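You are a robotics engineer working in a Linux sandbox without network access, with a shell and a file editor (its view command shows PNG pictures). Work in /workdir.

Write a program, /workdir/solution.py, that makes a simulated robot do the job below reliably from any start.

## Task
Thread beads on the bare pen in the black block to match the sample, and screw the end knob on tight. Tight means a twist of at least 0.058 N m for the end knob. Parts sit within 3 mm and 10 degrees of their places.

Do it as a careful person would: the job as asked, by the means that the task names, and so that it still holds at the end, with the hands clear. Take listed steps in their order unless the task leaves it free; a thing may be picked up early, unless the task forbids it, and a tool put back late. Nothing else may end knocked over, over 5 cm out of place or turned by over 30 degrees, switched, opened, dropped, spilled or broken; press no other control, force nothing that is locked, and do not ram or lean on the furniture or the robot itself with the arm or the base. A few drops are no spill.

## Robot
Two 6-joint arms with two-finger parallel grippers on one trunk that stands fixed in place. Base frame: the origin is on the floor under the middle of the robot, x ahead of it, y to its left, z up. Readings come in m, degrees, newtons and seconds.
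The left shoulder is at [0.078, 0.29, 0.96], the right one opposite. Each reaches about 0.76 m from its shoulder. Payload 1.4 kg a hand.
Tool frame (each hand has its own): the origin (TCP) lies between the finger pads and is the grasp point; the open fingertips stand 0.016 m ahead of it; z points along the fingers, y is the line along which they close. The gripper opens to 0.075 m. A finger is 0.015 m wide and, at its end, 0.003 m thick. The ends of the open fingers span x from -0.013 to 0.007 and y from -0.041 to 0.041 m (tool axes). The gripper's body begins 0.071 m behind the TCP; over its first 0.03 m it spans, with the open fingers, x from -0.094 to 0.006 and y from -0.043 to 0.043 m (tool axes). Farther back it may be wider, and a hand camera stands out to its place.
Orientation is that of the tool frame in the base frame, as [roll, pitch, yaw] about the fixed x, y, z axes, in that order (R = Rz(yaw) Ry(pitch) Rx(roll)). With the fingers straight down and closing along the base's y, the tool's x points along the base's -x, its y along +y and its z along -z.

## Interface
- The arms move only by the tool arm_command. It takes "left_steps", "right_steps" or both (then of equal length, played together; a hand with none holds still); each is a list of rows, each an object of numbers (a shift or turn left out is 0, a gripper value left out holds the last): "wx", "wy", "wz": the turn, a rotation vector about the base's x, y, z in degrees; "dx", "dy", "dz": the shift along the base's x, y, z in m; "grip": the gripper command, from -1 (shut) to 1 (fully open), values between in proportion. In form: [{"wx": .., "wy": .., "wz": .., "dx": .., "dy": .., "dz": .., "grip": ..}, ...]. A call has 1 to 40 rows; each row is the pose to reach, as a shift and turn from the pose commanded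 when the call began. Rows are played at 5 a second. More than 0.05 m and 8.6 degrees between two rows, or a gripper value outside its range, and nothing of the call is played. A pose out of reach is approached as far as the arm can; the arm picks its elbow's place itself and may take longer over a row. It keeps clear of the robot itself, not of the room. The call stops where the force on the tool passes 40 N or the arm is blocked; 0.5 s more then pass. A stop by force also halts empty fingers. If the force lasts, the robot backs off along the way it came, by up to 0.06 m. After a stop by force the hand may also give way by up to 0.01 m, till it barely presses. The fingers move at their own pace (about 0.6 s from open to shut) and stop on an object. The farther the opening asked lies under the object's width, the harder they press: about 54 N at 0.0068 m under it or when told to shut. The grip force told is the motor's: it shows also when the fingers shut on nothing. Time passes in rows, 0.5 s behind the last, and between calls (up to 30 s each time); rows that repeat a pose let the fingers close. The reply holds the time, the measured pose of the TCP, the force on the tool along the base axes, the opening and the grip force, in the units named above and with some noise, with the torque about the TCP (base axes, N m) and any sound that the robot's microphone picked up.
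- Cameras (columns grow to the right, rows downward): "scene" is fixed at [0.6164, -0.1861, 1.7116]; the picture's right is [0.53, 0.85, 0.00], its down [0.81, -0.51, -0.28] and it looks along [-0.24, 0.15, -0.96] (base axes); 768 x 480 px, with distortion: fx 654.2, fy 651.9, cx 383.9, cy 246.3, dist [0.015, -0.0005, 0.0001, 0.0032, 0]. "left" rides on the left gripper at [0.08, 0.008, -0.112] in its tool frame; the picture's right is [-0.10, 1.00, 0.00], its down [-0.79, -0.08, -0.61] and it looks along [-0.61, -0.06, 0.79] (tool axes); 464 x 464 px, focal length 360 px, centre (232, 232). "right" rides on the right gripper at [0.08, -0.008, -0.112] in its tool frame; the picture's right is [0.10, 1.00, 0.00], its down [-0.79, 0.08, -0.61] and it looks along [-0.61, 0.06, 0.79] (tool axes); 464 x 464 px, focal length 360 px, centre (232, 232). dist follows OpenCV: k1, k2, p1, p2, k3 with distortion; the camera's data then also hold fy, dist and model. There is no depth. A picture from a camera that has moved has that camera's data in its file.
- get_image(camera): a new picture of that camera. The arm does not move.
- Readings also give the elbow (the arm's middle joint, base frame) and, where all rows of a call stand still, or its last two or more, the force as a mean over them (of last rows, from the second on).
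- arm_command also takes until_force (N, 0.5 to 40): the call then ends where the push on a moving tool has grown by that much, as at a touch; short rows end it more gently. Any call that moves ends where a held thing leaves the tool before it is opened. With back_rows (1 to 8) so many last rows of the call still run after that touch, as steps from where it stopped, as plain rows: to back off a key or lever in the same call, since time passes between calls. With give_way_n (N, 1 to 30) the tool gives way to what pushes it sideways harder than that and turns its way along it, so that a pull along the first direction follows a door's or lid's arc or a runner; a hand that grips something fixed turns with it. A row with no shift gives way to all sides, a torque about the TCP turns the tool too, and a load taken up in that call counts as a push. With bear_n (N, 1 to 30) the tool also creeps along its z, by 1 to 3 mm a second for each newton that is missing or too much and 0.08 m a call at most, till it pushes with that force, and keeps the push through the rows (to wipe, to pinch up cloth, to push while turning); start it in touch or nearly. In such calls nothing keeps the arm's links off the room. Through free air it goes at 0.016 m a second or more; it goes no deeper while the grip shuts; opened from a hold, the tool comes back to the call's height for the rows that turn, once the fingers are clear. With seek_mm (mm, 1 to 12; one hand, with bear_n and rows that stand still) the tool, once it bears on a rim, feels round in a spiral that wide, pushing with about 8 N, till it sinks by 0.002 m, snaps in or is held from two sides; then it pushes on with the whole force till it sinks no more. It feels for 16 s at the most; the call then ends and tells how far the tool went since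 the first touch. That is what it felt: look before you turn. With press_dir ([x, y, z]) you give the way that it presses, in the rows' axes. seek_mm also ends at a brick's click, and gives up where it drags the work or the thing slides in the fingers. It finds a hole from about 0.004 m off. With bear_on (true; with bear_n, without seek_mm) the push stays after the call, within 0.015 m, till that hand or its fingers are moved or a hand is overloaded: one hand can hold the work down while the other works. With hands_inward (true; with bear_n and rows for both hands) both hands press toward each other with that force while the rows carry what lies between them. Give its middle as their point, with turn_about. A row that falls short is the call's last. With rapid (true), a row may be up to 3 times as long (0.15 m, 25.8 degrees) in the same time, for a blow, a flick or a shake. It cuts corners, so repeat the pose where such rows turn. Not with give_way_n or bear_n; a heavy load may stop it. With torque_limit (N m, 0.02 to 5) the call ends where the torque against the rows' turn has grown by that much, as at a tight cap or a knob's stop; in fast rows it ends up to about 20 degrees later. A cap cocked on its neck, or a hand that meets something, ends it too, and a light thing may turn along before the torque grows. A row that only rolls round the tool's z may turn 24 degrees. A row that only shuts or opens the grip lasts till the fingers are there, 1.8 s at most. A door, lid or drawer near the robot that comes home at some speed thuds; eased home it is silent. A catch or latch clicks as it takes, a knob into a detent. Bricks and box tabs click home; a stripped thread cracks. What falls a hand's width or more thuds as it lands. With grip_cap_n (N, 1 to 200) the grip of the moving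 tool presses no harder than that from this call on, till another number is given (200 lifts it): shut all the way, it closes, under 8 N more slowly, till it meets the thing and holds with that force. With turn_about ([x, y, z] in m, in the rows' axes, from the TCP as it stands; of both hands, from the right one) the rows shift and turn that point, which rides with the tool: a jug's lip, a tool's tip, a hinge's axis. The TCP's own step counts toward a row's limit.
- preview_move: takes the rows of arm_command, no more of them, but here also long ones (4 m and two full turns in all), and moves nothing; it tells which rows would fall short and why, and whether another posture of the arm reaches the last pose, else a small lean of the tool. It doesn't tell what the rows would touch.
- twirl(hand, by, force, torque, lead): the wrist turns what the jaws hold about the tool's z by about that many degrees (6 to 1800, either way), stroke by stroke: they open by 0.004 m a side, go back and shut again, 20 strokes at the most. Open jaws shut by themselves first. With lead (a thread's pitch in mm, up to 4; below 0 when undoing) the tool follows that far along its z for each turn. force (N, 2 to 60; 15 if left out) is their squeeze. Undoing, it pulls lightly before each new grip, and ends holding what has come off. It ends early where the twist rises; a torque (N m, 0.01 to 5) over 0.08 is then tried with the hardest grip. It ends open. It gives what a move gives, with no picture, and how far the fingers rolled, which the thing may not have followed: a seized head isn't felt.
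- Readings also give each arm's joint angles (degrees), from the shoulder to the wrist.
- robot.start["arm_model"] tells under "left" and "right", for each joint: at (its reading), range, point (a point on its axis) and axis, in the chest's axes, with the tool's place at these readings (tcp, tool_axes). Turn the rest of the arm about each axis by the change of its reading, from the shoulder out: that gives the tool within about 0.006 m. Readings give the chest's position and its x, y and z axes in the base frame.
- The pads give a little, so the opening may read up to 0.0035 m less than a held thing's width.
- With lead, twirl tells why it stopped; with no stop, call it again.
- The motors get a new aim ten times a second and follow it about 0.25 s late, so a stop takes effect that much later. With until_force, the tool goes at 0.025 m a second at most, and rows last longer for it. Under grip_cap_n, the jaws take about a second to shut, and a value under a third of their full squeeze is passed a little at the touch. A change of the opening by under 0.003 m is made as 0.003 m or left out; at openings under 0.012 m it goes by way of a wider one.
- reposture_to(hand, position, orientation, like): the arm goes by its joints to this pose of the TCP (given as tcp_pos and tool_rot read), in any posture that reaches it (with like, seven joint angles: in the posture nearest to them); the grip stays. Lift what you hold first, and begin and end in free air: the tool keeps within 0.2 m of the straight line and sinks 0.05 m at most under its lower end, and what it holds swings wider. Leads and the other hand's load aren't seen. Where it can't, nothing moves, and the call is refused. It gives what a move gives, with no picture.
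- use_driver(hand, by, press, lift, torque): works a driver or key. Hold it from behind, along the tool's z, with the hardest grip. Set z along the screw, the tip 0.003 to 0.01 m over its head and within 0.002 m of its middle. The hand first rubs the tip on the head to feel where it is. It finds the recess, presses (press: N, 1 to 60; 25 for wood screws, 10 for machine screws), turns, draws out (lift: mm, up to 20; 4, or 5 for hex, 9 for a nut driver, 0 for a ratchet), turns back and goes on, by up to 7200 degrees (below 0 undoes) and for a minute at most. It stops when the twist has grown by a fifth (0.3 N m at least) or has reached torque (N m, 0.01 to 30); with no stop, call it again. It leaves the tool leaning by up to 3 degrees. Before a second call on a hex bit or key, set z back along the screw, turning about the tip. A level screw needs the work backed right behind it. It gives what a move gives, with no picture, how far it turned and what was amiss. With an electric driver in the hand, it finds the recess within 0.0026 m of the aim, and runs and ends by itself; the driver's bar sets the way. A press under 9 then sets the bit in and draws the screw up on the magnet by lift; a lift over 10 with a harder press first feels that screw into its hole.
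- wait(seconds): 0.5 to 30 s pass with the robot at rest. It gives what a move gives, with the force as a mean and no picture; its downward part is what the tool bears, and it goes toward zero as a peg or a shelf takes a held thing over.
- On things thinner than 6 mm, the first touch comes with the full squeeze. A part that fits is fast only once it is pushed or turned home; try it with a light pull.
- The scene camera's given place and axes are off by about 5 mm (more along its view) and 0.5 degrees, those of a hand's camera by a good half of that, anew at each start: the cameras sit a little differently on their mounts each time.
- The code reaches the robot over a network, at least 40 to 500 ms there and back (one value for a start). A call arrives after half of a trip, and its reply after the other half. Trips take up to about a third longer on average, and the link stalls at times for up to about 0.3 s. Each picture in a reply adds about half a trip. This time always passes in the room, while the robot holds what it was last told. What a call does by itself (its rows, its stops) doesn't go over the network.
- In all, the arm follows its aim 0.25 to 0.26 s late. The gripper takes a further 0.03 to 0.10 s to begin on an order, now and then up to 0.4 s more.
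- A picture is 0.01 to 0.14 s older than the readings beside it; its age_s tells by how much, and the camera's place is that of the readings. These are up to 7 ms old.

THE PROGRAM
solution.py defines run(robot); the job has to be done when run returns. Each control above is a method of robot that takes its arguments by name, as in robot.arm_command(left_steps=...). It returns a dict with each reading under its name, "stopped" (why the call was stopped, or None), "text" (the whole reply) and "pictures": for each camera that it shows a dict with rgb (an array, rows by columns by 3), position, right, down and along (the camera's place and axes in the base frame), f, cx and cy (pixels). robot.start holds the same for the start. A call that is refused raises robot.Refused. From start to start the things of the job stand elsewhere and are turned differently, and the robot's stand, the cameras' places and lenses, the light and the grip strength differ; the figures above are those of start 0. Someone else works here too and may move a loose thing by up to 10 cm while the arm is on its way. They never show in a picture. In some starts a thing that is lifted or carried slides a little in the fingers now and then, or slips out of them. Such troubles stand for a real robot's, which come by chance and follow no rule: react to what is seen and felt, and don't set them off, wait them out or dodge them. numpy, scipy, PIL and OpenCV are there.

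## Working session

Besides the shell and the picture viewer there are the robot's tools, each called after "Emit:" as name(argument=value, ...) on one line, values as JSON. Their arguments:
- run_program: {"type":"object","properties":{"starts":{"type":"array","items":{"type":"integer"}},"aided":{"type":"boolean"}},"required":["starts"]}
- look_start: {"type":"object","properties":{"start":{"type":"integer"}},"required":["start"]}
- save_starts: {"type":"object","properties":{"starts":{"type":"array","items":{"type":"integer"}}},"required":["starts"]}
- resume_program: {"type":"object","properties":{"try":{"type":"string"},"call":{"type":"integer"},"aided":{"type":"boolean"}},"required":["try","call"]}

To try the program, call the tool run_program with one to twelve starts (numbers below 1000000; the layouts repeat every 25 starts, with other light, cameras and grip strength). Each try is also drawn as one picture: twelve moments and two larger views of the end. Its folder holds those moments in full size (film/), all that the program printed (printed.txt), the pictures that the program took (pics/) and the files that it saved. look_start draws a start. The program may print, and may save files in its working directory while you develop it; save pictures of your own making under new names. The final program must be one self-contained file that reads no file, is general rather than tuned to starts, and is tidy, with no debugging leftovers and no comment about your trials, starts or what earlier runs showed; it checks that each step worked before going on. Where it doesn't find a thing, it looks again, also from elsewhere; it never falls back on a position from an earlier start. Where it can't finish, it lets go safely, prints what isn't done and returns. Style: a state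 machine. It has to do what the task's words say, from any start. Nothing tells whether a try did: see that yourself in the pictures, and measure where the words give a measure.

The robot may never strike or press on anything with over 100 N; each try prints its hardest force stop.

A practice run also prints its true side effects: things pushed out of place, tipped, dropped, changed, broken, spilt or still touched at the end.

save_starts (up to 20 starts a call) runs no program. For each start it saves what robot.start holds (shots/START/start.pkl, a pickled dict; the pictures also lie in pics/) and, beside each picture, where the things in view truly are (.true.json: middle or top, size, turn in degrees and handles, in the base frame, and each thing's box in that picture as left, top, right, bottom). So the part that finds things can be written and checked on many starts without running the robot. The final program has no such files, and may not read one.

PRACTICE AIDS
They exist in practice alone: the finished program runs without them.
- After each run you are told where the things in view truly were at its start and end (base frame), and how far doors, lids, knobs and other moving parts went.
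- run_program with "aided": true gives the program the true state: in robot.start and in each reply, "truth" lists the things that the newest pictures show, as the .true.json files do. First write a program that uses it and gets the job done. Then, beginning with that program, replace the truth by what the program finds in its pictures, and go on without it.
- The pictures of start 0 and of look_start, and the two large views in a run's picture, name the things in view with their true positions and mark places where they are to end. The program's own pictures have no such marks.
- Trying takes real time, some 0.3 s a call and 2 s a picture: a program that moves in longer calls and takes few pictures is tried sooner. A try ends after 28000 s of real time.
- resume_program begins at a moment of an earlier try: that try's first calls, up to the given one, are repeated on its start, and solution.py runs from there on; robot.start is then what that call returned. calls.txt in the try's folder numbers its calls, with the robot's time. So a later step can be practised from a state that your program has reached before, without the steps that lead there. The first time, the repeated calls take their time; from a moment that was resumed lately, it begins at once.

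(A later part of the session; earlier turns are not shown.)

Emit:
run_program(starts=[101,103,108,112,120,123,110], aided=true)

```text
start 101: the program ran to its end; ended at 819 s after 333 calls; force stops 0; side effects: none; picture: runs/032_start101/film.png
truly, at the start (base frame, m): gold spacer bead middle [0.355, 0.029, 0.744], turned 132.0 degrees; purple round bead middle [0.339, -0.129, 0.747], turned -64.0 degrees; white faceted bead middle [0.38, -0.061, 0.745], turned 146.0 degrees; pink melon bead middle [0.601, -0.033, 0.748], turned -105.0 degrees; teal round bead middle [0.446, 0.017, 0.747], turned -159.0 degrees; gold spacer bead middle [0.409, -0.229, 0.744], turned 81.0 degrees; end knob middle [0.678, -0.039, 0.748], turned -51.0 degrees; pin board middle [0.479, 0.09, 0.747], turned -90.0 degrees; bare pen middle [0.511, -0.04, 0.822], turned -90.0 degrees; yellow round bead middle [0.557, 0.09, 0.757], turned -90.0 degrees; pen block middle [0.511, -0.04, 0.764], turned -90.0 degrees; sliding lid middle [0.466, 0.362, 0.749], turned 0.0 degrees; sample stand middle [0.632, 0.181, 0.823], turned -101.0 degrees; pin board middle [0.479, -0.17, 0.747], turned -90.0 degrees
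truly, at the end (base frame, m): gold spacer bead middle [0.51, -0.041, 0.824], turned 133.0 degrees; purple round bead middle [0.51, -0.041, 0.835], turned -47.0 degrees; white faceted bead middle [0.51, -0.042, 0.847], turned 159.0 degrees; pink melon bead middle [0.509, -0.042, 0.86], turned -81.0 degrees; teal round bead middle [0.509, -0.042, 0.876], turned -148.0 degrees; gold spacer bead middle [0.509, -0.042, 0.887], turned 121.0 degrees; end knob middle [0.532, 0.057, 0.748], turned -46.0 degrees
sample: gold, purple, white, pink, teal, gold, knob
the gold is on the rod
the purple is on the rod
the white is on the rod
the pink is on the rod
the teal is on the rod
the gold is on the rod
  !! 327 None ['heard: thud']
the knob is on the rod
not done: tightening
calls 333 views 99 real 274 cpu 18

start 103: the program ran to its end; ended at 1901 s after 762 calls; force stops 0; side effects: none; picture: runs/032_start103/film.png
truly, at the start (base frame, m): gold spacer bead middle [0.586, -0.136, 0.744], turned -146.0 degrees; purple round bead middle [0.538, 0.203, 0.747], turned 83.0 degrees; white faceted bead middle [0.439, -0.036, 0.745], turned 118.0 degrees; pink melon bead middle [0.443, 0.07, 0.748], turned 35.0 degrees; teal round bead middle [0.41, 0.029, 0.747], turned 28.0 degrees; gold spacer bead middle [0.489, -0.034, 0.744], turned 12.0 degrees; end knob middle [0.525, 0.027, 0.748], turned -166.0 degrees; pin board middle [0.416, 0.19, 0.747], turned -45.0 degrees; yellow round bead middle [0.472, 0.245, 0.757], turned -45.0 degrees; bare pen middle [0.531, 0.121, 0.822], turned -45.0 degrees; pen block middle [0.531, 0.121, 0.764], turned -45.0 degrees; sliding lid middle [0.215, 0.373, 0.749], turned 45.0 degrees; sample stand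 middle [0.475, 0.35, 0.823], turned -49.0 degrees; pin board middle [0.6, 0.006, 0.747], turned -45.0 degrees; blue faceted bead middle [0.619, 0.025, 0.755], turned -45.0 degrees
truly, at the end (base frame, m): gold spacer bead middle [0.531, 0.119, 0.887], turned -139.0 degrees; purple round bead middle [0.531, 0.12, 0.835], turned 25.0 degrees; white faceted bead middle [0.531, 0.12, 0.847], turned 46.0 degrees; pink melon bead middle [0.531, 0.12, 0.86], turned -4.0 degrees; teal round bead middle [0.531, 0.12, 0.876], turned -4.0 degrees; gold spacer bead middle [0.531, 0.12, 0.824], turned -20.0 degrees; end knob middle [0.532, 0.119, 0.901], turned 134.0 degrees
survey: the left arm stopped: it fell short
sample: gold, purple, white, pink, teal, gold, knob
the gold is on the rod
the purple is on the rod
align: the white did not go onto the rod
align: the white did not go onto the rod
align: the white did not go onto the rod
pick: the white is no longer where it was
the white is on the rod
the pink is on the rod
the teal is on the rod
align: the part does not line up with the rod
align: the part does not line up with the rod
align: the part does not line up with the rod
the gold is on the rod
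align: the knob did not go onto the rod
the knob is on the rod
not done: tightening
calls 762 views 222 real 688 cpu 38

start 108: the program ran to its end; ended at 1282 s after 411 calls; force stops 0; side effects: none; picture: runs/032_start108/film.png
truly, at the start (base frame, m): gold spacer bead middle [0.33, -0.266, 0.744], turned -60.0 degrees; purple round bead middle [0.361, -0.303, 0.747], turned 173.0 degrees; white faceted bead middle [0.262, -0.255, 0.745], turned -122.0 degrees; pink melon bead middle [0.336, -0.146, 0.748], turned 110.0 degrees; teal round bead middle [0.2, -0.429, 0.747], turned 66.0 degrees; gold spacer bead middle [0.412, -0.032, 0.744], turned -76.0 degrees; end knob middle [0.286, -0.177, 0.748], turned -48.0 degrees; blue faceted bead middle [0.343, -0.371, 0.755], turned -135.0 degrees; bare pen middle [0.439, -0.284, 0.822], turned -135.0 degrees; pin board middle [0.324, -0.353, 0.747], turned -135.0 degrees; pen block middle [0.439, -0.284, 0.764], turned -135.0 degrees; pin board middle [0.508, -0.169, 0.747], turned -135.0 degrees; yellow round bead middle [0.564, -0.224, 0.757], turned -135.0 degrees
truly, at the end (base frame, m): purple round bead middle [0.437, -0.284, 0.835], turned -115.0 degrees; white faceted bead middle [0.186, -0.243, 0.745], turned -121.0 degrees; teal round bead middle [0.2, -0.429, 0.747], turned 66.0 degrees; end knob middle [0.286, -0.177, 0.748], turned -48.0 degrees; pin board middle [0.324, -0.353, 0.747], turned -135.0 degrees; blue faceted bead middle [0.343, -0.371, 0.755], turned -135.0 degrees; bare pen middle [0.438, -0.284, 0.822], turned -135.0 degrees; pen block middle [0.439, -0.284, 0.764], turned -135.0 degrees; pin board middle [0.508, -0.169, 0.747], turned -135.0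 degrees; yellow round bead middle [0.564, -0.224, 0.757], turned -135.0 degrees
as the arm can: row 6 (row 6: the arm would meet the robot's body; short by 0.003 m and 0.0 degrees)"]
  !! 213 None ["left hand out of reach, approached as far as the arm can: row 2 (row 2: the arm would meet the robot's body; short by 0.004 m and 2.0 degrees)"]
pick: the left arm stopped: it fell short
  !! 247 None ["left hand out of reach, approached as far as the arm can: row 5 (row 5: the arm would meet the robot's body; short by 0.005 m and 1.0 degrees)"]
  !! 248 None ["left hand out of reach, approached as far as the arm can: row 1 (row 1: the arm would meet the robot's body; short by 0.004 m and 1.0 degrees)"]
  !! 249 None ["left hand out of reach, approached as far as the arm can: row 1 (row 1: the arm would meet the robot's body; short by 0.004 m and 1.0 degrees)"]
  !! 250 None ["left hand out of reach, approached as far as the arm can: row 1 (row 1: the arm would meet the robot's body; short by 0.004 m and 1.0 degrees)"]
  !! 251 None ["left hand out of reach, approached as far as the arm can: row 1 (row 1: the arm would meet the robot's body; short by 0.005 m and 1.0 degrees)"]
  !! 252 None ["left hand out of reach, approached as far as the arm can: row 1 (row 1: the arm would meet the robot's body; short by 0.005 m and 1.0 degrees)"]
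pick: the fingertips meet something at another height than the part's foot
choose: no white is in view and within reach
  !! 314 None ["left hand out of reach, approached as far as the arm can: row 7 (row 7: the arm would meet the robot's body; short by 0.006 m and 1.0 degrees)"]
  !! 315 None ["left hand out of reach, approached as far as the arm can: row 2 (row 2: the arm would meet the robot's body; short by 0.003 m and 2.0 degrees)"]
pick: the left arm stopped: it fell short
  !! 350 None ["left hand out of reach, approached as far as the arm can: row 6 (row 6: the arm would meet the robot's body; short by 0.003 m and 0.0 degrees)"]
pick: the left arm stopped: it fell short
choose: no white is in view and within reach
  !! 408 None ["left hand out of reach, approached as far as the arm can: row 6 (row 6: the arm would meet the robot's body; short by 0.004 m and 0.0 degrees)"]
  !! 409 None ["left hand out of reach, approached as far as the arm can: row 2 (row 2: the arm would meet the robot's body; short by 0.004 m and 2.0 degrees)"]
pick: the left arm stopped: it fell short
finish: the left arm stopped: it fell short
not done: white, pink, teal, gold, knob, tightening
calls 411 views 133 real 361 cpu 38

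start 112: the program ran to its end; ended at 1283 s after 497 calls; force stops 0; side effects: none; picture: runs/032_start112/film.png
truly, at the start (base frame, m): gold spacer bead middle [0.221, -0.375, 0.744], turned -118.0 degrees; purple round bead middle [0.299, -0.249, 0.747], turned -26.0 degrees; white faceted bead middle [0.357, -0.409, 0.755], turned -130.0 degrees; pink melon bead middle [0.497, -0.348, 0.748], turned 24.0 degrees; teal round bead middle [0.352, -0.289, 0.747], turned 77.0 degrees; gold spacer bead middle [0.536, -0.061, 0.744], turned -76.0 degrees; end knob middle [0.355, -0.19, 0.748], turned 61.0 degrees; blue faceted bead middle [0.343, -0.371, 0.755], turned -135.0 degrees; pin board middle [0.324, -0.353, 0.747], turned -135.0 degrees; bare pen middle [0.439, -0.284, 0.822], turned -135.0 degrees; pen block middle [0.439, -0.284, 0.764], turned -135.0 degrees; pin board middle [0.508, -0.169, 0.747], turned -135.0 degrees; yellow round bead middle [0.564, -0.224, 0.757], turned -135.0 degrees
truly, at the end (base frame, m): gold spacer bead middle [0.437, -0.285, 0.887], turned -39.0 degrees; purple round bead middle [0.438, -0.284, 0.835], turned -16.0 degrees; white faceted bead middle [0.438, -0.284, 0.847], turned -45.0 degrees; pink melon bead middle [0.438, -0.284, 0.86], turned 33.0 degrees; teal round bead middle [0.438, -0.285, 0.876], turned 137.0 degrees; gold spacer bead middle [0.438, -0.284, 0.824], turned -41.0 degrees; end knob middle [0.437, -0.285, 0.901], turned 101.0 degrees
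sample: gold, purple, white, pink, teal, gold, knob
the gold is on the rod
the purple is on the rod
the white is on the rod
the pink is on the rod
the teal is on the rod
  !! 232 None ["left hand out of reach, approached as far as the arm can: row 40 (row 40: the arm would meet the robot's body; short by 0.009 m and 0.0 degrees)"]
pick: the left arm stopped: it fell short
align: the left arm stopped: it fell short
align: the part does not line up with the rod
align: the part does not line up with the rod
the gold is on the rod
the knob is on the rod
not done: tightening
calls 497 views 145 real 449 cpu 26

start 120: the program ran to its end; ended at 956 s after 311 calls; force stops 0; side effects: none; picture: runs/032_start120/film.png
truly, at the start (base frame, m): gold spacer bead middle [0.431, -0.081, 0.754], turned -118.0 degrees; purple round bead middle [0.281, 0.049, 0.747], turned 118.0 degrees; white faceted bead middle [0.404, -0.017, 0.745], turned 146.0 degrees; pink melon bead middle [0.285, -0.046, 0.748], turned -10.0 degrees; teal round bead middle [0.327, -0.165, 0.747], turned 99.0 degrees; gold spacer bead middle [0.389, 0.052, 0.744], turned 127.0 degrees; end knob middle [0.534, 0.085, 0.748], turned 165.0 degrees; bare pen middle [0.461, 0.06, 0.822], turned -90.0 degrees; pen block middle [0.461, 0.06, 0.764], turned -90.0 degrees; pin board middle [0.429, 0.19, 0.747], turned -90.0 degrees; pin board middle [0.508, -0.116, 0.747], turned -107.0 degrees; blue faceted bead middle [0.532, -0.124, 0.755], turned -107.0 degrees; sample stand middle [0.431, 0.29, 0.823], turned -59.0 degrees; yellow round bead middle [0.507, 0.19, 0.757], turned -90.0 degrees
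truly, at the end (base frame, m): gold spacer bead middle [0.46, 0.061, 0.824], turned -124.0 degrees; purple round bead middle [0.46, 0.062, 0.835], turned 116.0 degrees; white faceted bead middle [0.46, 0.062, 0.847], turned 139.0 degrees; pink melon bead middle [0.46, 0.062, 0.86], turned -4.0 degrees; teal round bead middle [0.46, 0.062, 0.876], turned 107.0 degrees; gold spacer bead middle [0.46, 0.063, 0.887], turned 113.0 degrees; end knob middle [0.46, 0.063, 0.901], turned -141.0 degrees
sample: gold, purple, white, pink, teal, gold, knob
the gold is on the rod
the purple is on the rod
the white is on the rod
the pink is on the rod
the teal is on the rod
the gold is on the rod
the knob is on the rod
not done: tightening
calls 311 views 95 real 315 cpu 19

start 123: the program ran to its end; ended at 779 s after 297 calls; force stops 0; side effects: none; picture: runs/032_start123/film.png
truly, at the start (base frame, m): gold spacer bead middle [0.467, 0.161, 0.744], turned 157.0 degrees; purple round bead middle [0.548, 0.212, 0.747], turned 56.0 degrees; white faceted bead middle [0.431, -0.087, 0.745], turned -147.0 degrees; pink melon bead middle [0.428, 0.121, 0.748], turned 150.0 degrees; teal round bead middle [0.5, 0.353, 0.747], turned 84.0 degrees; gold spacer bead middle [0.586, 0.043, 0.744], turned -161.0 degrees; end knob middle [0.705, -0.036, 0.748], turned -112.0 degrees; pin board middle [0.529, 0.24, 0.747], turned -90.0 degrees; bare pen middle [0.561, 0.11, 0.822], turned -90.0 degrees; pen block middle [0.561, 0.11, 0.764], turned -90.0 degrees; pin board middle [0.529, -0.02, 0.747], turned -90.0 degrees; yellow round bead middle [0.607, 0.24, 0.757], turned -90.0 degrees; blue faceted bead middle [0.555, -0.02, 0.755], turned -90.0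 degrees; sliding lid middle [0.516, 0.512, 0.749], turned 0.0 degrees
truly, at the end (base frame, m): gold spacer bead middle [0.56, 0.111, 0.824], turned 103.0 degrees; purple round bead middle [0.56, 0.111, 0.835], turned 86.0 degrees; white faceted bead middle [0.56, 0.112, 0.847], turned -172.0 degrees; pink melon bead middle [0.559, 0.112, 0.86], turned 106.0 degrees; teal round bead middle [0.559, 0.112, 0.876], turned 6.0 degrees; gold spacer bead middle [0.559, 0.113, 0.887], turned 103.0 degrees; end knob middle [0.559, 0.112, 0.901], turned -73.0 degrees
sample: gold, purple, white, pink, teal, gold, knob
the gold is on the rod
the purple is on the rod
the white is on the rod
the pink is on the rod
the teal is on the rod
the gold is on the rod
the knob is on the rod
not done: tightening
calls 297 views 91 real 267 cpu 16

start 110: the program ran to its end; ended at 2184 s after 849 calls; force stops 0; side effects: none; picture: runs/032_start110/film.png
truly, at the start (base frame, m): gold spacer bead middle [0.733, -0.039, 0.744], turned -95.0 degrees; purple round bead middle [0.38, 0.067, 0.747], turned 104.0 degrees; white faceted bead middle [0.482, 0.04, 0.745], turned -123.0 degrees; pink melon bead middle [0.469, -0.022, 0.748], turned -44.0 degrees; teal round bead middle [0.371, -0.079, 0.747], turned 6.0 degrees; gold spacer bead middle [0.661, 0.0, 0.744], turned -124.0 degrees; end knob middle [0.416, -0.056, 0.748], turned -157.0 degrees; pin board middle [0.529, -0.12, 0.747], turned -90.0 degrees; pin board middle [0.529, 0.14, 0.747], turned -90.0 degrees; blue faceted bead middle [0.555, -0.12, 0.755], turned -90.0 degrees; bare pen middle [0.561, 0.01, 0.822], turned -90.0 degrees; pen block middle [0.561, 0.01, 0.764], turned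 -90.0 degrees; yellow round bead middle [0.607, 0.14, 0.757], turned -90.0 degrees; sample stand middle [0.605, 0.252, 0.823], turned -51.0 degrees; sliding lid middle [0.516, 0.412, 0.749], turned 0.0 degrees
truly, at the end (base frame, m): gold spacer bead middle [0.733, -0.039, 0.744], turned -95.0 degrees; purple round bead middle [0.559, 0.009, 0.835], turned 118.0 degrees; pink melon bead middle [0.559, 0.009, 0.86], turned -57.0 degrees; teal round bead middle [0.558, 0.009, 0.876], turned 33.0 degrees; end knob middle [0.416, -0.056, 0.748], turned -157.0 degrees
sample: gold, purple, white, pink, teal, gold, knob
align: the part does not line up with the rod
align: the part does not line up with the rod
align: the part does not line up with the rod
the gold is on the rod
align: the part does not line up with the rod
the purple is on the rod
align: the white did not go onto the rod
the white is on the rod
align: the pink did not go onto the rod
align: the pink did not go onto the rod
align: the part does not line up with the rod
the pink is on the rod
the teal is on the rod
choose: no gold is in view and within reach
choose: no gold is in view and within reach
choose: no gold is in view and within reach
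choose: no gold is in view and within reach
choose: no gold is in view and within reach
choose: no gold is in view and within reach
choose: no gold is in view and within reach
not done: gold, knob, tightening
calls 849 views 254 real 736 cpu 49
```

```bash
cd /workdir/dev; python w15.py 032 | cut -c1-190
```

```text
032_start101
 gold   r s0 t35 o35    +1 20/132/27 own -0.2,0.1,-0.2 obs -1.1,-0.2,-1.4 sd 0.6 sh 0.5 rod 0.09 L7 m 1.9 0.5 sunk -12.1
 purple r s0 t35 o38    +1 20/132/27 own -0.2,0.1,-0.2 obs 0.1,0.0,-1.1 sd 0.2 sh 0.5 rod 0.09 L9 m 2.9 0.6 0.1 sunk -13.1
 white  r s0 t35 o38    +1 20/132/27 own -0.2,0.2,-0.9 obs 0.6,0.1,-1.9 sd 0.5 sh 0.4 rod 0.08 L32 m 2.6 0.8 0.8 0.7 0.8 1.6 0.3 sunk -11.0
 pink   r s0 t30 o43    +0 20/132/27 own -0.2,0.2,-1.3 obs -0.9,-0.1,-0.6 sd 0.1 sh 0.6 rod 0.10 L2 m 3.5 0.4 sunk -11.2
 teal   r s0 t35 o38    +0 20/132/27 own -0.1,0.1,0.3 obs 0.2,0.0,-0.7 sd 0.3 sh 0.5 rod 0.08 L8 m 2.3 0.2 sunk -11.9
 gold   r s0 t35 o35    +1 20/132/27 own -0.1,0.1,-0.2 obs -0.1,0.0,-1.6 sd 0.5 sh 0.5 rod 0.10 L17 m 4.8 0.7 0.8 0.3 sunk -12.6
 knob   r s0 t48 o35    +1 30/137/23 own 1.9,-1.0,-1.2 obs -1.5,-0.3,-0.9 sd 0.2 sh 0.5 rod 0.10 L4 m 1.6 0.3 sunk -3.4
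    327 ##   !! 327 None ['heard: thud'] | knob r s0 t48 o35
    333 ## not done: tightening | knob r s0 t48 o35
032_start103
    20 ## survey: the left arm stopped: it fell short |  
 gold   l s0 t35 o35    -3 -50/134/28 own -0.1,0.0,0.0 obs -2.0,1.1,1.6 sd 0.3 sh 0.5 rod 0.09 L8 m 3.9 0.1 sunk -12.3
 purple l s0 t35 o38    -3 -50/134/28 own -0.1,0.0,0.4 obs -1.8,0.9,2.1 sd 0.1 sh 0.6 rod 0.09 L3 m 2.4 0.1 sunk -11.3
 white  l s0 t35 o38    -3 -50/134/28 own -0.2,-0.1,-0.4 obs -4.2,2.2,5.8 sd 0.3 sh 0.4 rod 0.09 L7 m 8.0 0.4 sunk -3.6
    174 ## align: the white did not go onto the rod | white l s0 t35 o38
 white  l s0 t35 o38    -3 -50/139/28 own -0.2,-0.1,-0.3 obs -4.0,1.7,5.3 sd 5.1 sh 0.5 rod 0.09 L11 m 7.8 7.1 3.5 0.1 2.4 0.4 sunk -3.5
    206 ## align: the white did not go onto the rod | white l s0 t35 o38
 white  l s0 t35 o38    -3 -60/144/28 own 0.2,0.0,2.2 obs 0.9,-0.5,-1.1 sd 3.3 sh 0.5 rod 0.09 L17 m 3.8 2.0 2.3 0.2 sunk -3.4
    240 ## align: the white did not go onto the rod | white l s0 t35 o38
    275 ## pick: the white is no longer where it was | white l s-20 t35 o38
 white  l s40 t35 o38   -2 -50/134/28 own -0.2,-0.1,-0.1 obs -3.5,1.9,5.1 sd 0.3 sh 0.5 rod 0.10 L3 m 4.5 0.4 sunk -12.5
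 pink   l s0 t35 o43    -2 -50/134/28 own -0.2,-0.1,-0.8 obs -2.3,1.2,1.5 sd 0.1 sh 0.5 rod 0.08 L7 m 5.1 0.1 sunk -13.3
 teal   l s0 t35 o38    -3 -50/134/28 own -0.3,-0.1,-0.6 obs -2.2,1.1,2.0 sd 0.1 sh 0.5 rod 0.07 L16 m 5.0 1.1 0.9 0.1 sunk -12.7
 gold   r s0 t51 o35    -2 10/139/24 own 1.3,-0.9,0.1 obs -0.7,-0.1,0.2 sd 1.9 sh 0.6 rod 0.08 L39 m 2.3 0.8 0.3 3.4 0.4 1.0 0.4 the part does not line up with the rod
 gold   r s0 t51 o35    -2 10/139/24 own -0.1,0.1,-0.1 obs -0.1,0.0,-0.1 sd 1.7 sh 0.6 rod 0.08 L37 m 3.5 1.6 1.5 2.3 1.0 0.8 1.8 the part does not line up with the rod
 gold   r s0 t51 o35    -2 20/149/24 own 0.0,0.0,-0.2 obs -0.1,0.0,-0.4 sd 3.7 sh 0.6 rod 0.06 L41 m 3.2 1.0 0.6 2.9 2.7 2.7 0.6 the part does not line up with the rod
 gold   l s0 t35 o35    -2 -50/134/28 own -0.1,0.0,-0.6 obs -1.8,0.9,1.2 sd 0.3 sh 0.6 rod 0.07 L12 m 5.7 0.7 0.2 sunk -12.4
 knob   l s20 t35 o35   -3 -50/134/28 own -0.2,-0.1,-4.1 obs -2.8,1.5,2.0 sd 3.8 sh 0.3 rod 0.06 L16 m 5.9 0.7 0.9 1.0 0.3 sunk -2.0
    722 ## align: the knob did not go onto the rod | knob l s20 t35 o35
 knob   l s20 t35 o35   -3 -50/139/28 own -0.2,-0.1,-4.1 obs -2.8,1.2,1.9 sd 1.0 sh 0.4 rod 0.07 L14 m 8.1 0.6 0.3 0.8 0.4 sunk -5.2
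    762 ## not done: tightening | knob l s20 t35 o35
032_start108
 gold   r s0 t35 o35    +1 70/134/32 own -0.1,0.0,0.0 obs 0.5,0.3,0.2 sd 0.2 sh 0.5 rod 0.09 L11 m 1.4 0.6 0.2 sunk -12.1
 purple r s0 t35 o38    +0 70/134/32 own -0.1,0.0,0.2 obs 0.5,0.3,0.7 sd 0.2 sh 0.6 rod 0.08 L14 m 2.1 0.6 0.3 sunk -13.1
    147 ## pick: the white is no longer where it was | white r s-70 t35 o38
    180 ##   !! 180 None ["left hand out of reach, approached as far as the arm can: row 6 (row 6: the arm would meet the robot's body; short by 0.003 m and 0.0 degrees)"] | white l s-60 t51
    181 ##   !! 181 None ["left hand out of reach, approached as far as the arm can: row 2 (row 2: the arm would meet the robot's body; short by 0.004 m and 2.0 degrees)"] | white l s-60 t51
    181 ## pick: the left arm stopped: it fell short | white l s-60 t51 o38
    212 ##   !! 212 None ["left hand out of reach, approached as far as the arm can: row 6 (row 6: the arm would meet the robot's body; short by 0.003 m and 0.0 degrees)"] | white l s-60 t51
    213 ##   !! 213 None ["left hand out of reach, approached as far as the arm can: row 2 (row 2: the arm would meet the robot's body; short by 0.004 m and 2.0 degrees)"] | white l s-60 t51
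    213 ## pick: the left arm stopped: it fell short | white l s-60 t51 o38
    247 ##   !! 247 None ["left hand out of reach, approached as far as the arm can: row 5 (row 5: the arm would meet the robot's body; short by 0.005 m and 1.0 degrees)"] | white l s-60 t51
    248 ##   !! 248 None ["left hand out of reach, approached as far as the arm can: row 1 (row 1: the arm would meet the robot's body; short by 0.004 m and 1.0 degrees)"] | white l s-60 t51
    249 ##   !! 249 None ["left hand out of reach, approached as far as the arm can: row 1 (row 1: the arm would meet the robot's body; short by 0.004 m and 1.0 degrees)"] | white l s-60 t51
    250 ##   !! 250 None ["left hand out of reach, approached as far as the arm can: row 1 (row 1: the arm would meet the robot's body; short by 0.004 m and 1.0 degrees)"] | white l s-60 t51
    251 ##   !! 251 None ["left hand out of reach, approached as far as the arm can: row 1 (row 1: the arm would meet the robot's body; short by 0.005 m and 1.0 degrees)"] | white l s-60 t51
    252 ##   !! 252 None ["left hand out of reach, approached as far as the arm can: row 1 (row 1: the arm would meet the robot's body; short by 0.005 m and 1.0 degrees)"] | white l s-60 t51
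    253 ## pick: the fingertips meet something at another height than the part's foot | white l s-60 t51 o38
    280 ## choose: no white is in view and within reach | white l s-60 t51 o38
    314 ##   !! 314 None ["left hand out of reach, approached as far as the arm can: row 7 (row 7: the arm would meet the robot's body; short by 0.006 m and 1.0 degrees)"] | white l s-60 t51
    315 ##   !! 315 None ["left hand out of reach, approached as far as the arm can: row 2 (row 2: the arm would meet the robot's body; short by 0.003 m and 2.0 degrees)"] | white l s-60 t51
    315 ## pick: the left arm stopped: it fell short | white l s-60 t51 o38
    350 ##   !! 350 None ["left hand out of reach, approached as far as the arm can: row 6 (row 6: the arm would meet the robot's body; short by 0.003 m and 0.0 degrees)"] | white l s-60 t51
    350 ## pick: the left arm stopped: it fell short | white l s-60 t51 o38
    376 ## choose: no white is in view and within reach | white l s-60 t51 o38
    408 ##   !! 408 None ["left hand out of reach, approached as far as the arm can: row 6 (row 6: the arm would meet the robot's body; short by 0.004 m and 0.0 degrees)"] | white l s-60 t51
    409 ##   !! 409 None ["left hand out of reach, approached as far as the arm can: row 2 (row 2: the arm would meet the robot's body; short by 0.004 m and 2.0 degrees)"] | white l s-60 t51
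    409 ## pick: the left arm stopped: it fell short | white l s-60 t51 o38
    410 ## finish: the left arm stopped: it fell short | white l s-60 t51 o38
    411 ## not done: white, pink, teal, gold, knob, tightening | white l s-60 t51 o38
032_start110
 gold   r s30 t48 o25   -2 30/132/27 own -0.8,0.4,-0.6 obs -2.5,-0.9,1.4 sd 0.8 sh 0.4 rod 0.09 L34 m 3.6 0.6 0.6 0.9 1.2 0.1 0.5 the part does not line up with the rod
 gold   r s30 t48 o25   -2 40/137/23 own 0.1,0.0,-0.4 obs -1.9,-0.9,2.0 sd 0.9 sh 0.5 rod 0.09 L28 m 5.6 1.5 1.0 1.2 1.2 1.0 0.7 the part does not line up with the rod
 gold   r s30 t48 o25   -2 40/142/23 own 0.1,0.0,-0.4 obs -1.7,-0.6,1.6 sd 1.2 sh 0.4 rod 0.10 L34 m 4.5 1.2 0.6 0.7 0.5 1.6 1.5 the part does not line up with the rod
 gold   l s0 t51 o35    -1 -40/137/23 own -0.1,0.0,-0.2 obs -1.0,0.4,0.0 sd 0.0 sh 0.6 rod 0.08 L2 m 0.4 sunk -14.0
 purple r s0 t45 o38    -1 30/132/27 own -0.3,0.1,-0.1 obs -0.5,-0.2,0.9 sd 1.3 sh 0.5 rod 0.08 L37 m 3.3 0.8 1.9 1.1 2.4 1.0 0.7 the part does not line up with the rod
 purple r s0 t45 o38    -1 30/137/27 own -0.6,0.3,0.2 obs -0.8,-0.2,0.9 sd 0.2 sh 0.6 rod 0.09 L7 m 2.9 0.2 sunk -12.3
 white  r s0 t45 o38    -1 30/132/27 own -0.5,0.3,-0.2 obs -0.4,-0.1,1.0 sd 0.5 sh 0.6 rod 0.09 L12 m 2.6 0.7 0.4 sunk -2.7
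    421 ## align: the white did not go onto the rod | white r s0 t45 o38
 white  r s0 t45 o38    -1 30/137/27 own -0.4,0.2,-0.1 obs -0.7,-0.2,0.7 sd 0.7 sh 0.6 rod 0.09 L10 m 2.7 1.1 0.5 sunk -11.9
 pink   r s0 t45 o43    -1 30/132/27 own -2.1,1.0,-2.6 obs -0.9,-0.3,0.9 sd 1.7 sh 0.6 rod 0.09 L22 m 2.9 2.7 1.1 0.3 sunk -2.8
    497 ## align: the pink did not go onto the rod | pink r s0 t45 o43
 pink   r s0 t45 o43    -1 30/137/27 own -2.0,1.0,-2.6 obs -1.2,-0.3,1.1 sd 1.7 sh 0.6 rod 0.08 L13 m 3.3 0.9 1.2 0.4 sunk -2.8
    527 ## align: the pink did not go onto the rod | pink r s0 t45 o43
 pink   r s0 t45 o43    -1 40/142/27 own -2.3,0.7,-2.6 obs -0.9,-0.3,1.4 sd 0.9 sh 0.6 rod 0.10 L29 m 2.0 0.7 1.2 0.9 1.4 1.3 0.9 the part does not line up with the rod
 pink   l s0 t51 o43    -1 -40/137/23 own -0.3,-0.1,-0.3 obs -0.9,0.4,-0.3 sd 0.9 sh 0.7 rod 0.08 L12 m 1.4 1.1 0.2 sunk -13.8
 teal   r s0 t45 o38    -1 30/132/27 own -0.2,0.1,-0.8 obs -1.2,-0.5,0.6 sd 0.3 sh 0.6 rod 0.09 L8 m 0.5 0.3 sunk -15.3
    684 ## choose: no gold is in view and within reach | teal r s0 t45 o38
    711 ## choose: no gold is in view and within reach | teal r s0 t45 o38
    737 ## choose: no gold is in view and within reach | teal r s0 t45 o38
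    763 ## choose: no gold is in view and within reach | teal r s0 t45 o38
    791 ## choose: no gold is in view and within reach | teal r s0 t45 o38
    818 ## choose: no gold is in view and within reach | teal r s0 t45 o38
    846 ## choose: no gold is in view and within reach | teal r s0 t45 o38
    849 ## not done: gold, knob, tightening | teal r s0 t45 o38
032_start112
 gold   r s0 t35 o35    -1 60/135/31 own -0.2,0.1,0.4 obs -0.3,-0.1,-0.2 sd 0.0 sh 0.5 rod 0.04 L2 m 2.2 0.2 sunk -9.8
 purple r s40 t35 o38   +0 60/135/31 own -0.2,0.1,0.2 obs 0.3,0.1,-1.2 sd 0.2 sh 0.6 rod 0.04 L3 m 1.5 0.1 sunk -12.8
 white  r s0 t35 o38    +10 60/135/31 own -0.2,0.1,1.1 obs 0.4,0.1,0.8 sd 2.5 sh 0.3 rod 0.03 L17 m 3.6 0.7 0.5 4.8 0.2 5.2 0.1 sunk -10.9
 pink   r s60 t35 o43   -0 60/135/31 own -0.3,0.1,-0.1 obs -0.2,-0.1,-0.6 sd 0.2 sh 0.6 rod 0.04 L8 m 3.2 0.4 sunk -12.3
 teal   r s0 t35 o38    +0 60/135/31 own -0.2,0.1,-0.1 obs 0.1,0.0,-1.2 sd 0.0 sh 0.6 rod 0.04 L5 m 0.9 0.2 sunk -11.9
    232 ##   !! 232 None ["left hand out of reach, approached as far as the arm can: row 40 (row 40: the arm would meet the robot's body; short by 0.009 m and 0.0 degrees)"] | teal l s-30 t5
    232 ## pick: the left arm stopped: it fell short | teal l s-30 t54 o35
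    275 ## align: the left arm stopped: it fell short
 gold   l s-30 t54 o35  -3 0/135/24 own -0.1,-0.1,0.8 obs 1.2,-0.2,4.7 sd 2.1 sh 0.2 rod 0.09 L45 m 3.8 1.6 2.8 1.8 0.6 3.6 2.2 the part does not line up with the rod
 gold   l s-30 t54 o35  -3 0/135/24 own -0.1,-0.1,0.8 obs 0.2,0.0,4.0 sd 2.2 sh 0.2 rod 0.09 L39 m 6.5 3.5 1.4 0.6 2.0 1.3 1.7 the part does not line up with the rod
 gold   r s0 t35 o35    -0 60/135/31 own -0.1,0.1,0.9 obs 0.0,0.0,-0.9 sd 0.1 sh 0.4 rod 0.05 L3 m 1.7 0.3 sunk -12.1
 knob   r s0 t35 o35    +0 60/135/31 own -0.2,0.1,0.3 obs -0.5,-0.2,-0.3 sd 0.3 sh 0.5 rod 0.03 L5 m 3.3 0.1 sunk -3.8
    497 ## not done: tightening | knob r s0 t35 o35
032_start120
 gold   l s0 t35 o35    +10 -20/137/28 own -0.2,-0.2,0.1 obs -0.5,0.0,1.1 sd 0.2 sh 0.5 rod 0.07 L2 m 2.7 0.1 sunk -13.1
 purple l s0 t35 o38    +1 -20/137/28 own -0.2,-0.2,-0.5 obs -0.2,0.0,1.1 sd 0.1 sh 0.5 rod 0.06 L5 m 3.3 0.4 sunk -13.2
 white  l s0 t35 o38    +0 -20/137/28 own -0.1,-0.1,-0.4 obs 0.3,0.0,0.7 sd 0.4 sh 0.5 rod 0.06 L19 m 3.2 1.1 0.8 0.7 0.4 sunk -11.3
 pink   l s0 t35 o43    +1 -20/137/28 own -0.2,-0.2,-0.9 obs -1.0,0.1,1.2 sd 0.2 sh 0.6 rod 0.09 L5 m 4.6 0.6 0.3 sunk -12.8
 teal   l s0 t35 o38    +0 -20/137/28 own -0.3,-0.2,0.1 obs -0.8,0.1,1.7 sd 0.3 sh 0.6 rod 0.09 L15 m 4.6 0.7 0.4 sunk -12.6
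 gold   l s0 t35 o35    +0 -20/137/28 own -0.2,-0.1,-0.1 obs 0.0,0.0,0.1 sd 0.2 sh 0.5 rod 0.06 L2 m 3.1 0.4 sunk -11.0
 knob   l s-80 t40 o35  -1 -20/137/28 own -0.2,-0.2,1.2 obs 1.7,-0.1,0.1 sd 0.4 sh 0.5 rod 0.08 L13 m 5.4 0.7 0.2 sunk -4.0
    311 ## not done: tightening | knob l s-80 t40 o35
032_start123
 gold   l s0 t40 o35    +1 -50/130/27 own 0.0,0.0,-0.1 obs 0.1,-0.1,0.0 sd 0.1 sh 0.5 rod 0.07 L8 m 3.7 0.3 sunk -14.8
 purple l s-80 t35 o38  +1 -40/130/31 own -0.2,-0.1,0.2 obs 1.1,-0.3,-0.1 sd 0.2 sh 0.4 rod 0.10 L6 m 4.2 0.2 sunk -14.1
 white  l s0 t40 o38    +0 -50/130/27 own -0.5,-0.1,-0.5 obs -0.9,0.6,0.7 sd 0.1 sh 0.4 rod 0.05 L2 m 3.7 0.1 sunk -12.0
 pink   l s0 t40 o43    +1 -50/130/27 own -0.2,-0.1,-0.2 obs -0.2,0.2,0.5 sd 0.1 sh 0.6 rod 0.05 L4 m 3.4 0.2 sunk -11.4
 teal   l s0 t40 o38    +0 -50/130/27 own -0.3,-0.1,0.4 obs -0.2,0.2,1.4 sd 0.5 sh 0.5 rod 0.06 L12 m 3.4 0.6 0.5 0.5 sunk -13.5
 gold   l s50 t45 o35   +0 -50/130/27 own -0.1,0.0,0.7 obs -0.1,0.1,0.6 sd 0.6 sh 0.5 rod 0.07 L7 m 4.9 0.7 0.4 sunk -11.8
 knob   r s0 t54 o35    +0 20/135/24 own -0.5,0.3,1.6 obs -2.9,-0.7,1.4 sd 1.8 sh 0.5 rod 0.04 L10 m 4.7 2.1 0.2 sunk -3.4
    297 ## not done: tightening | knob r s0 t54 o35
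```

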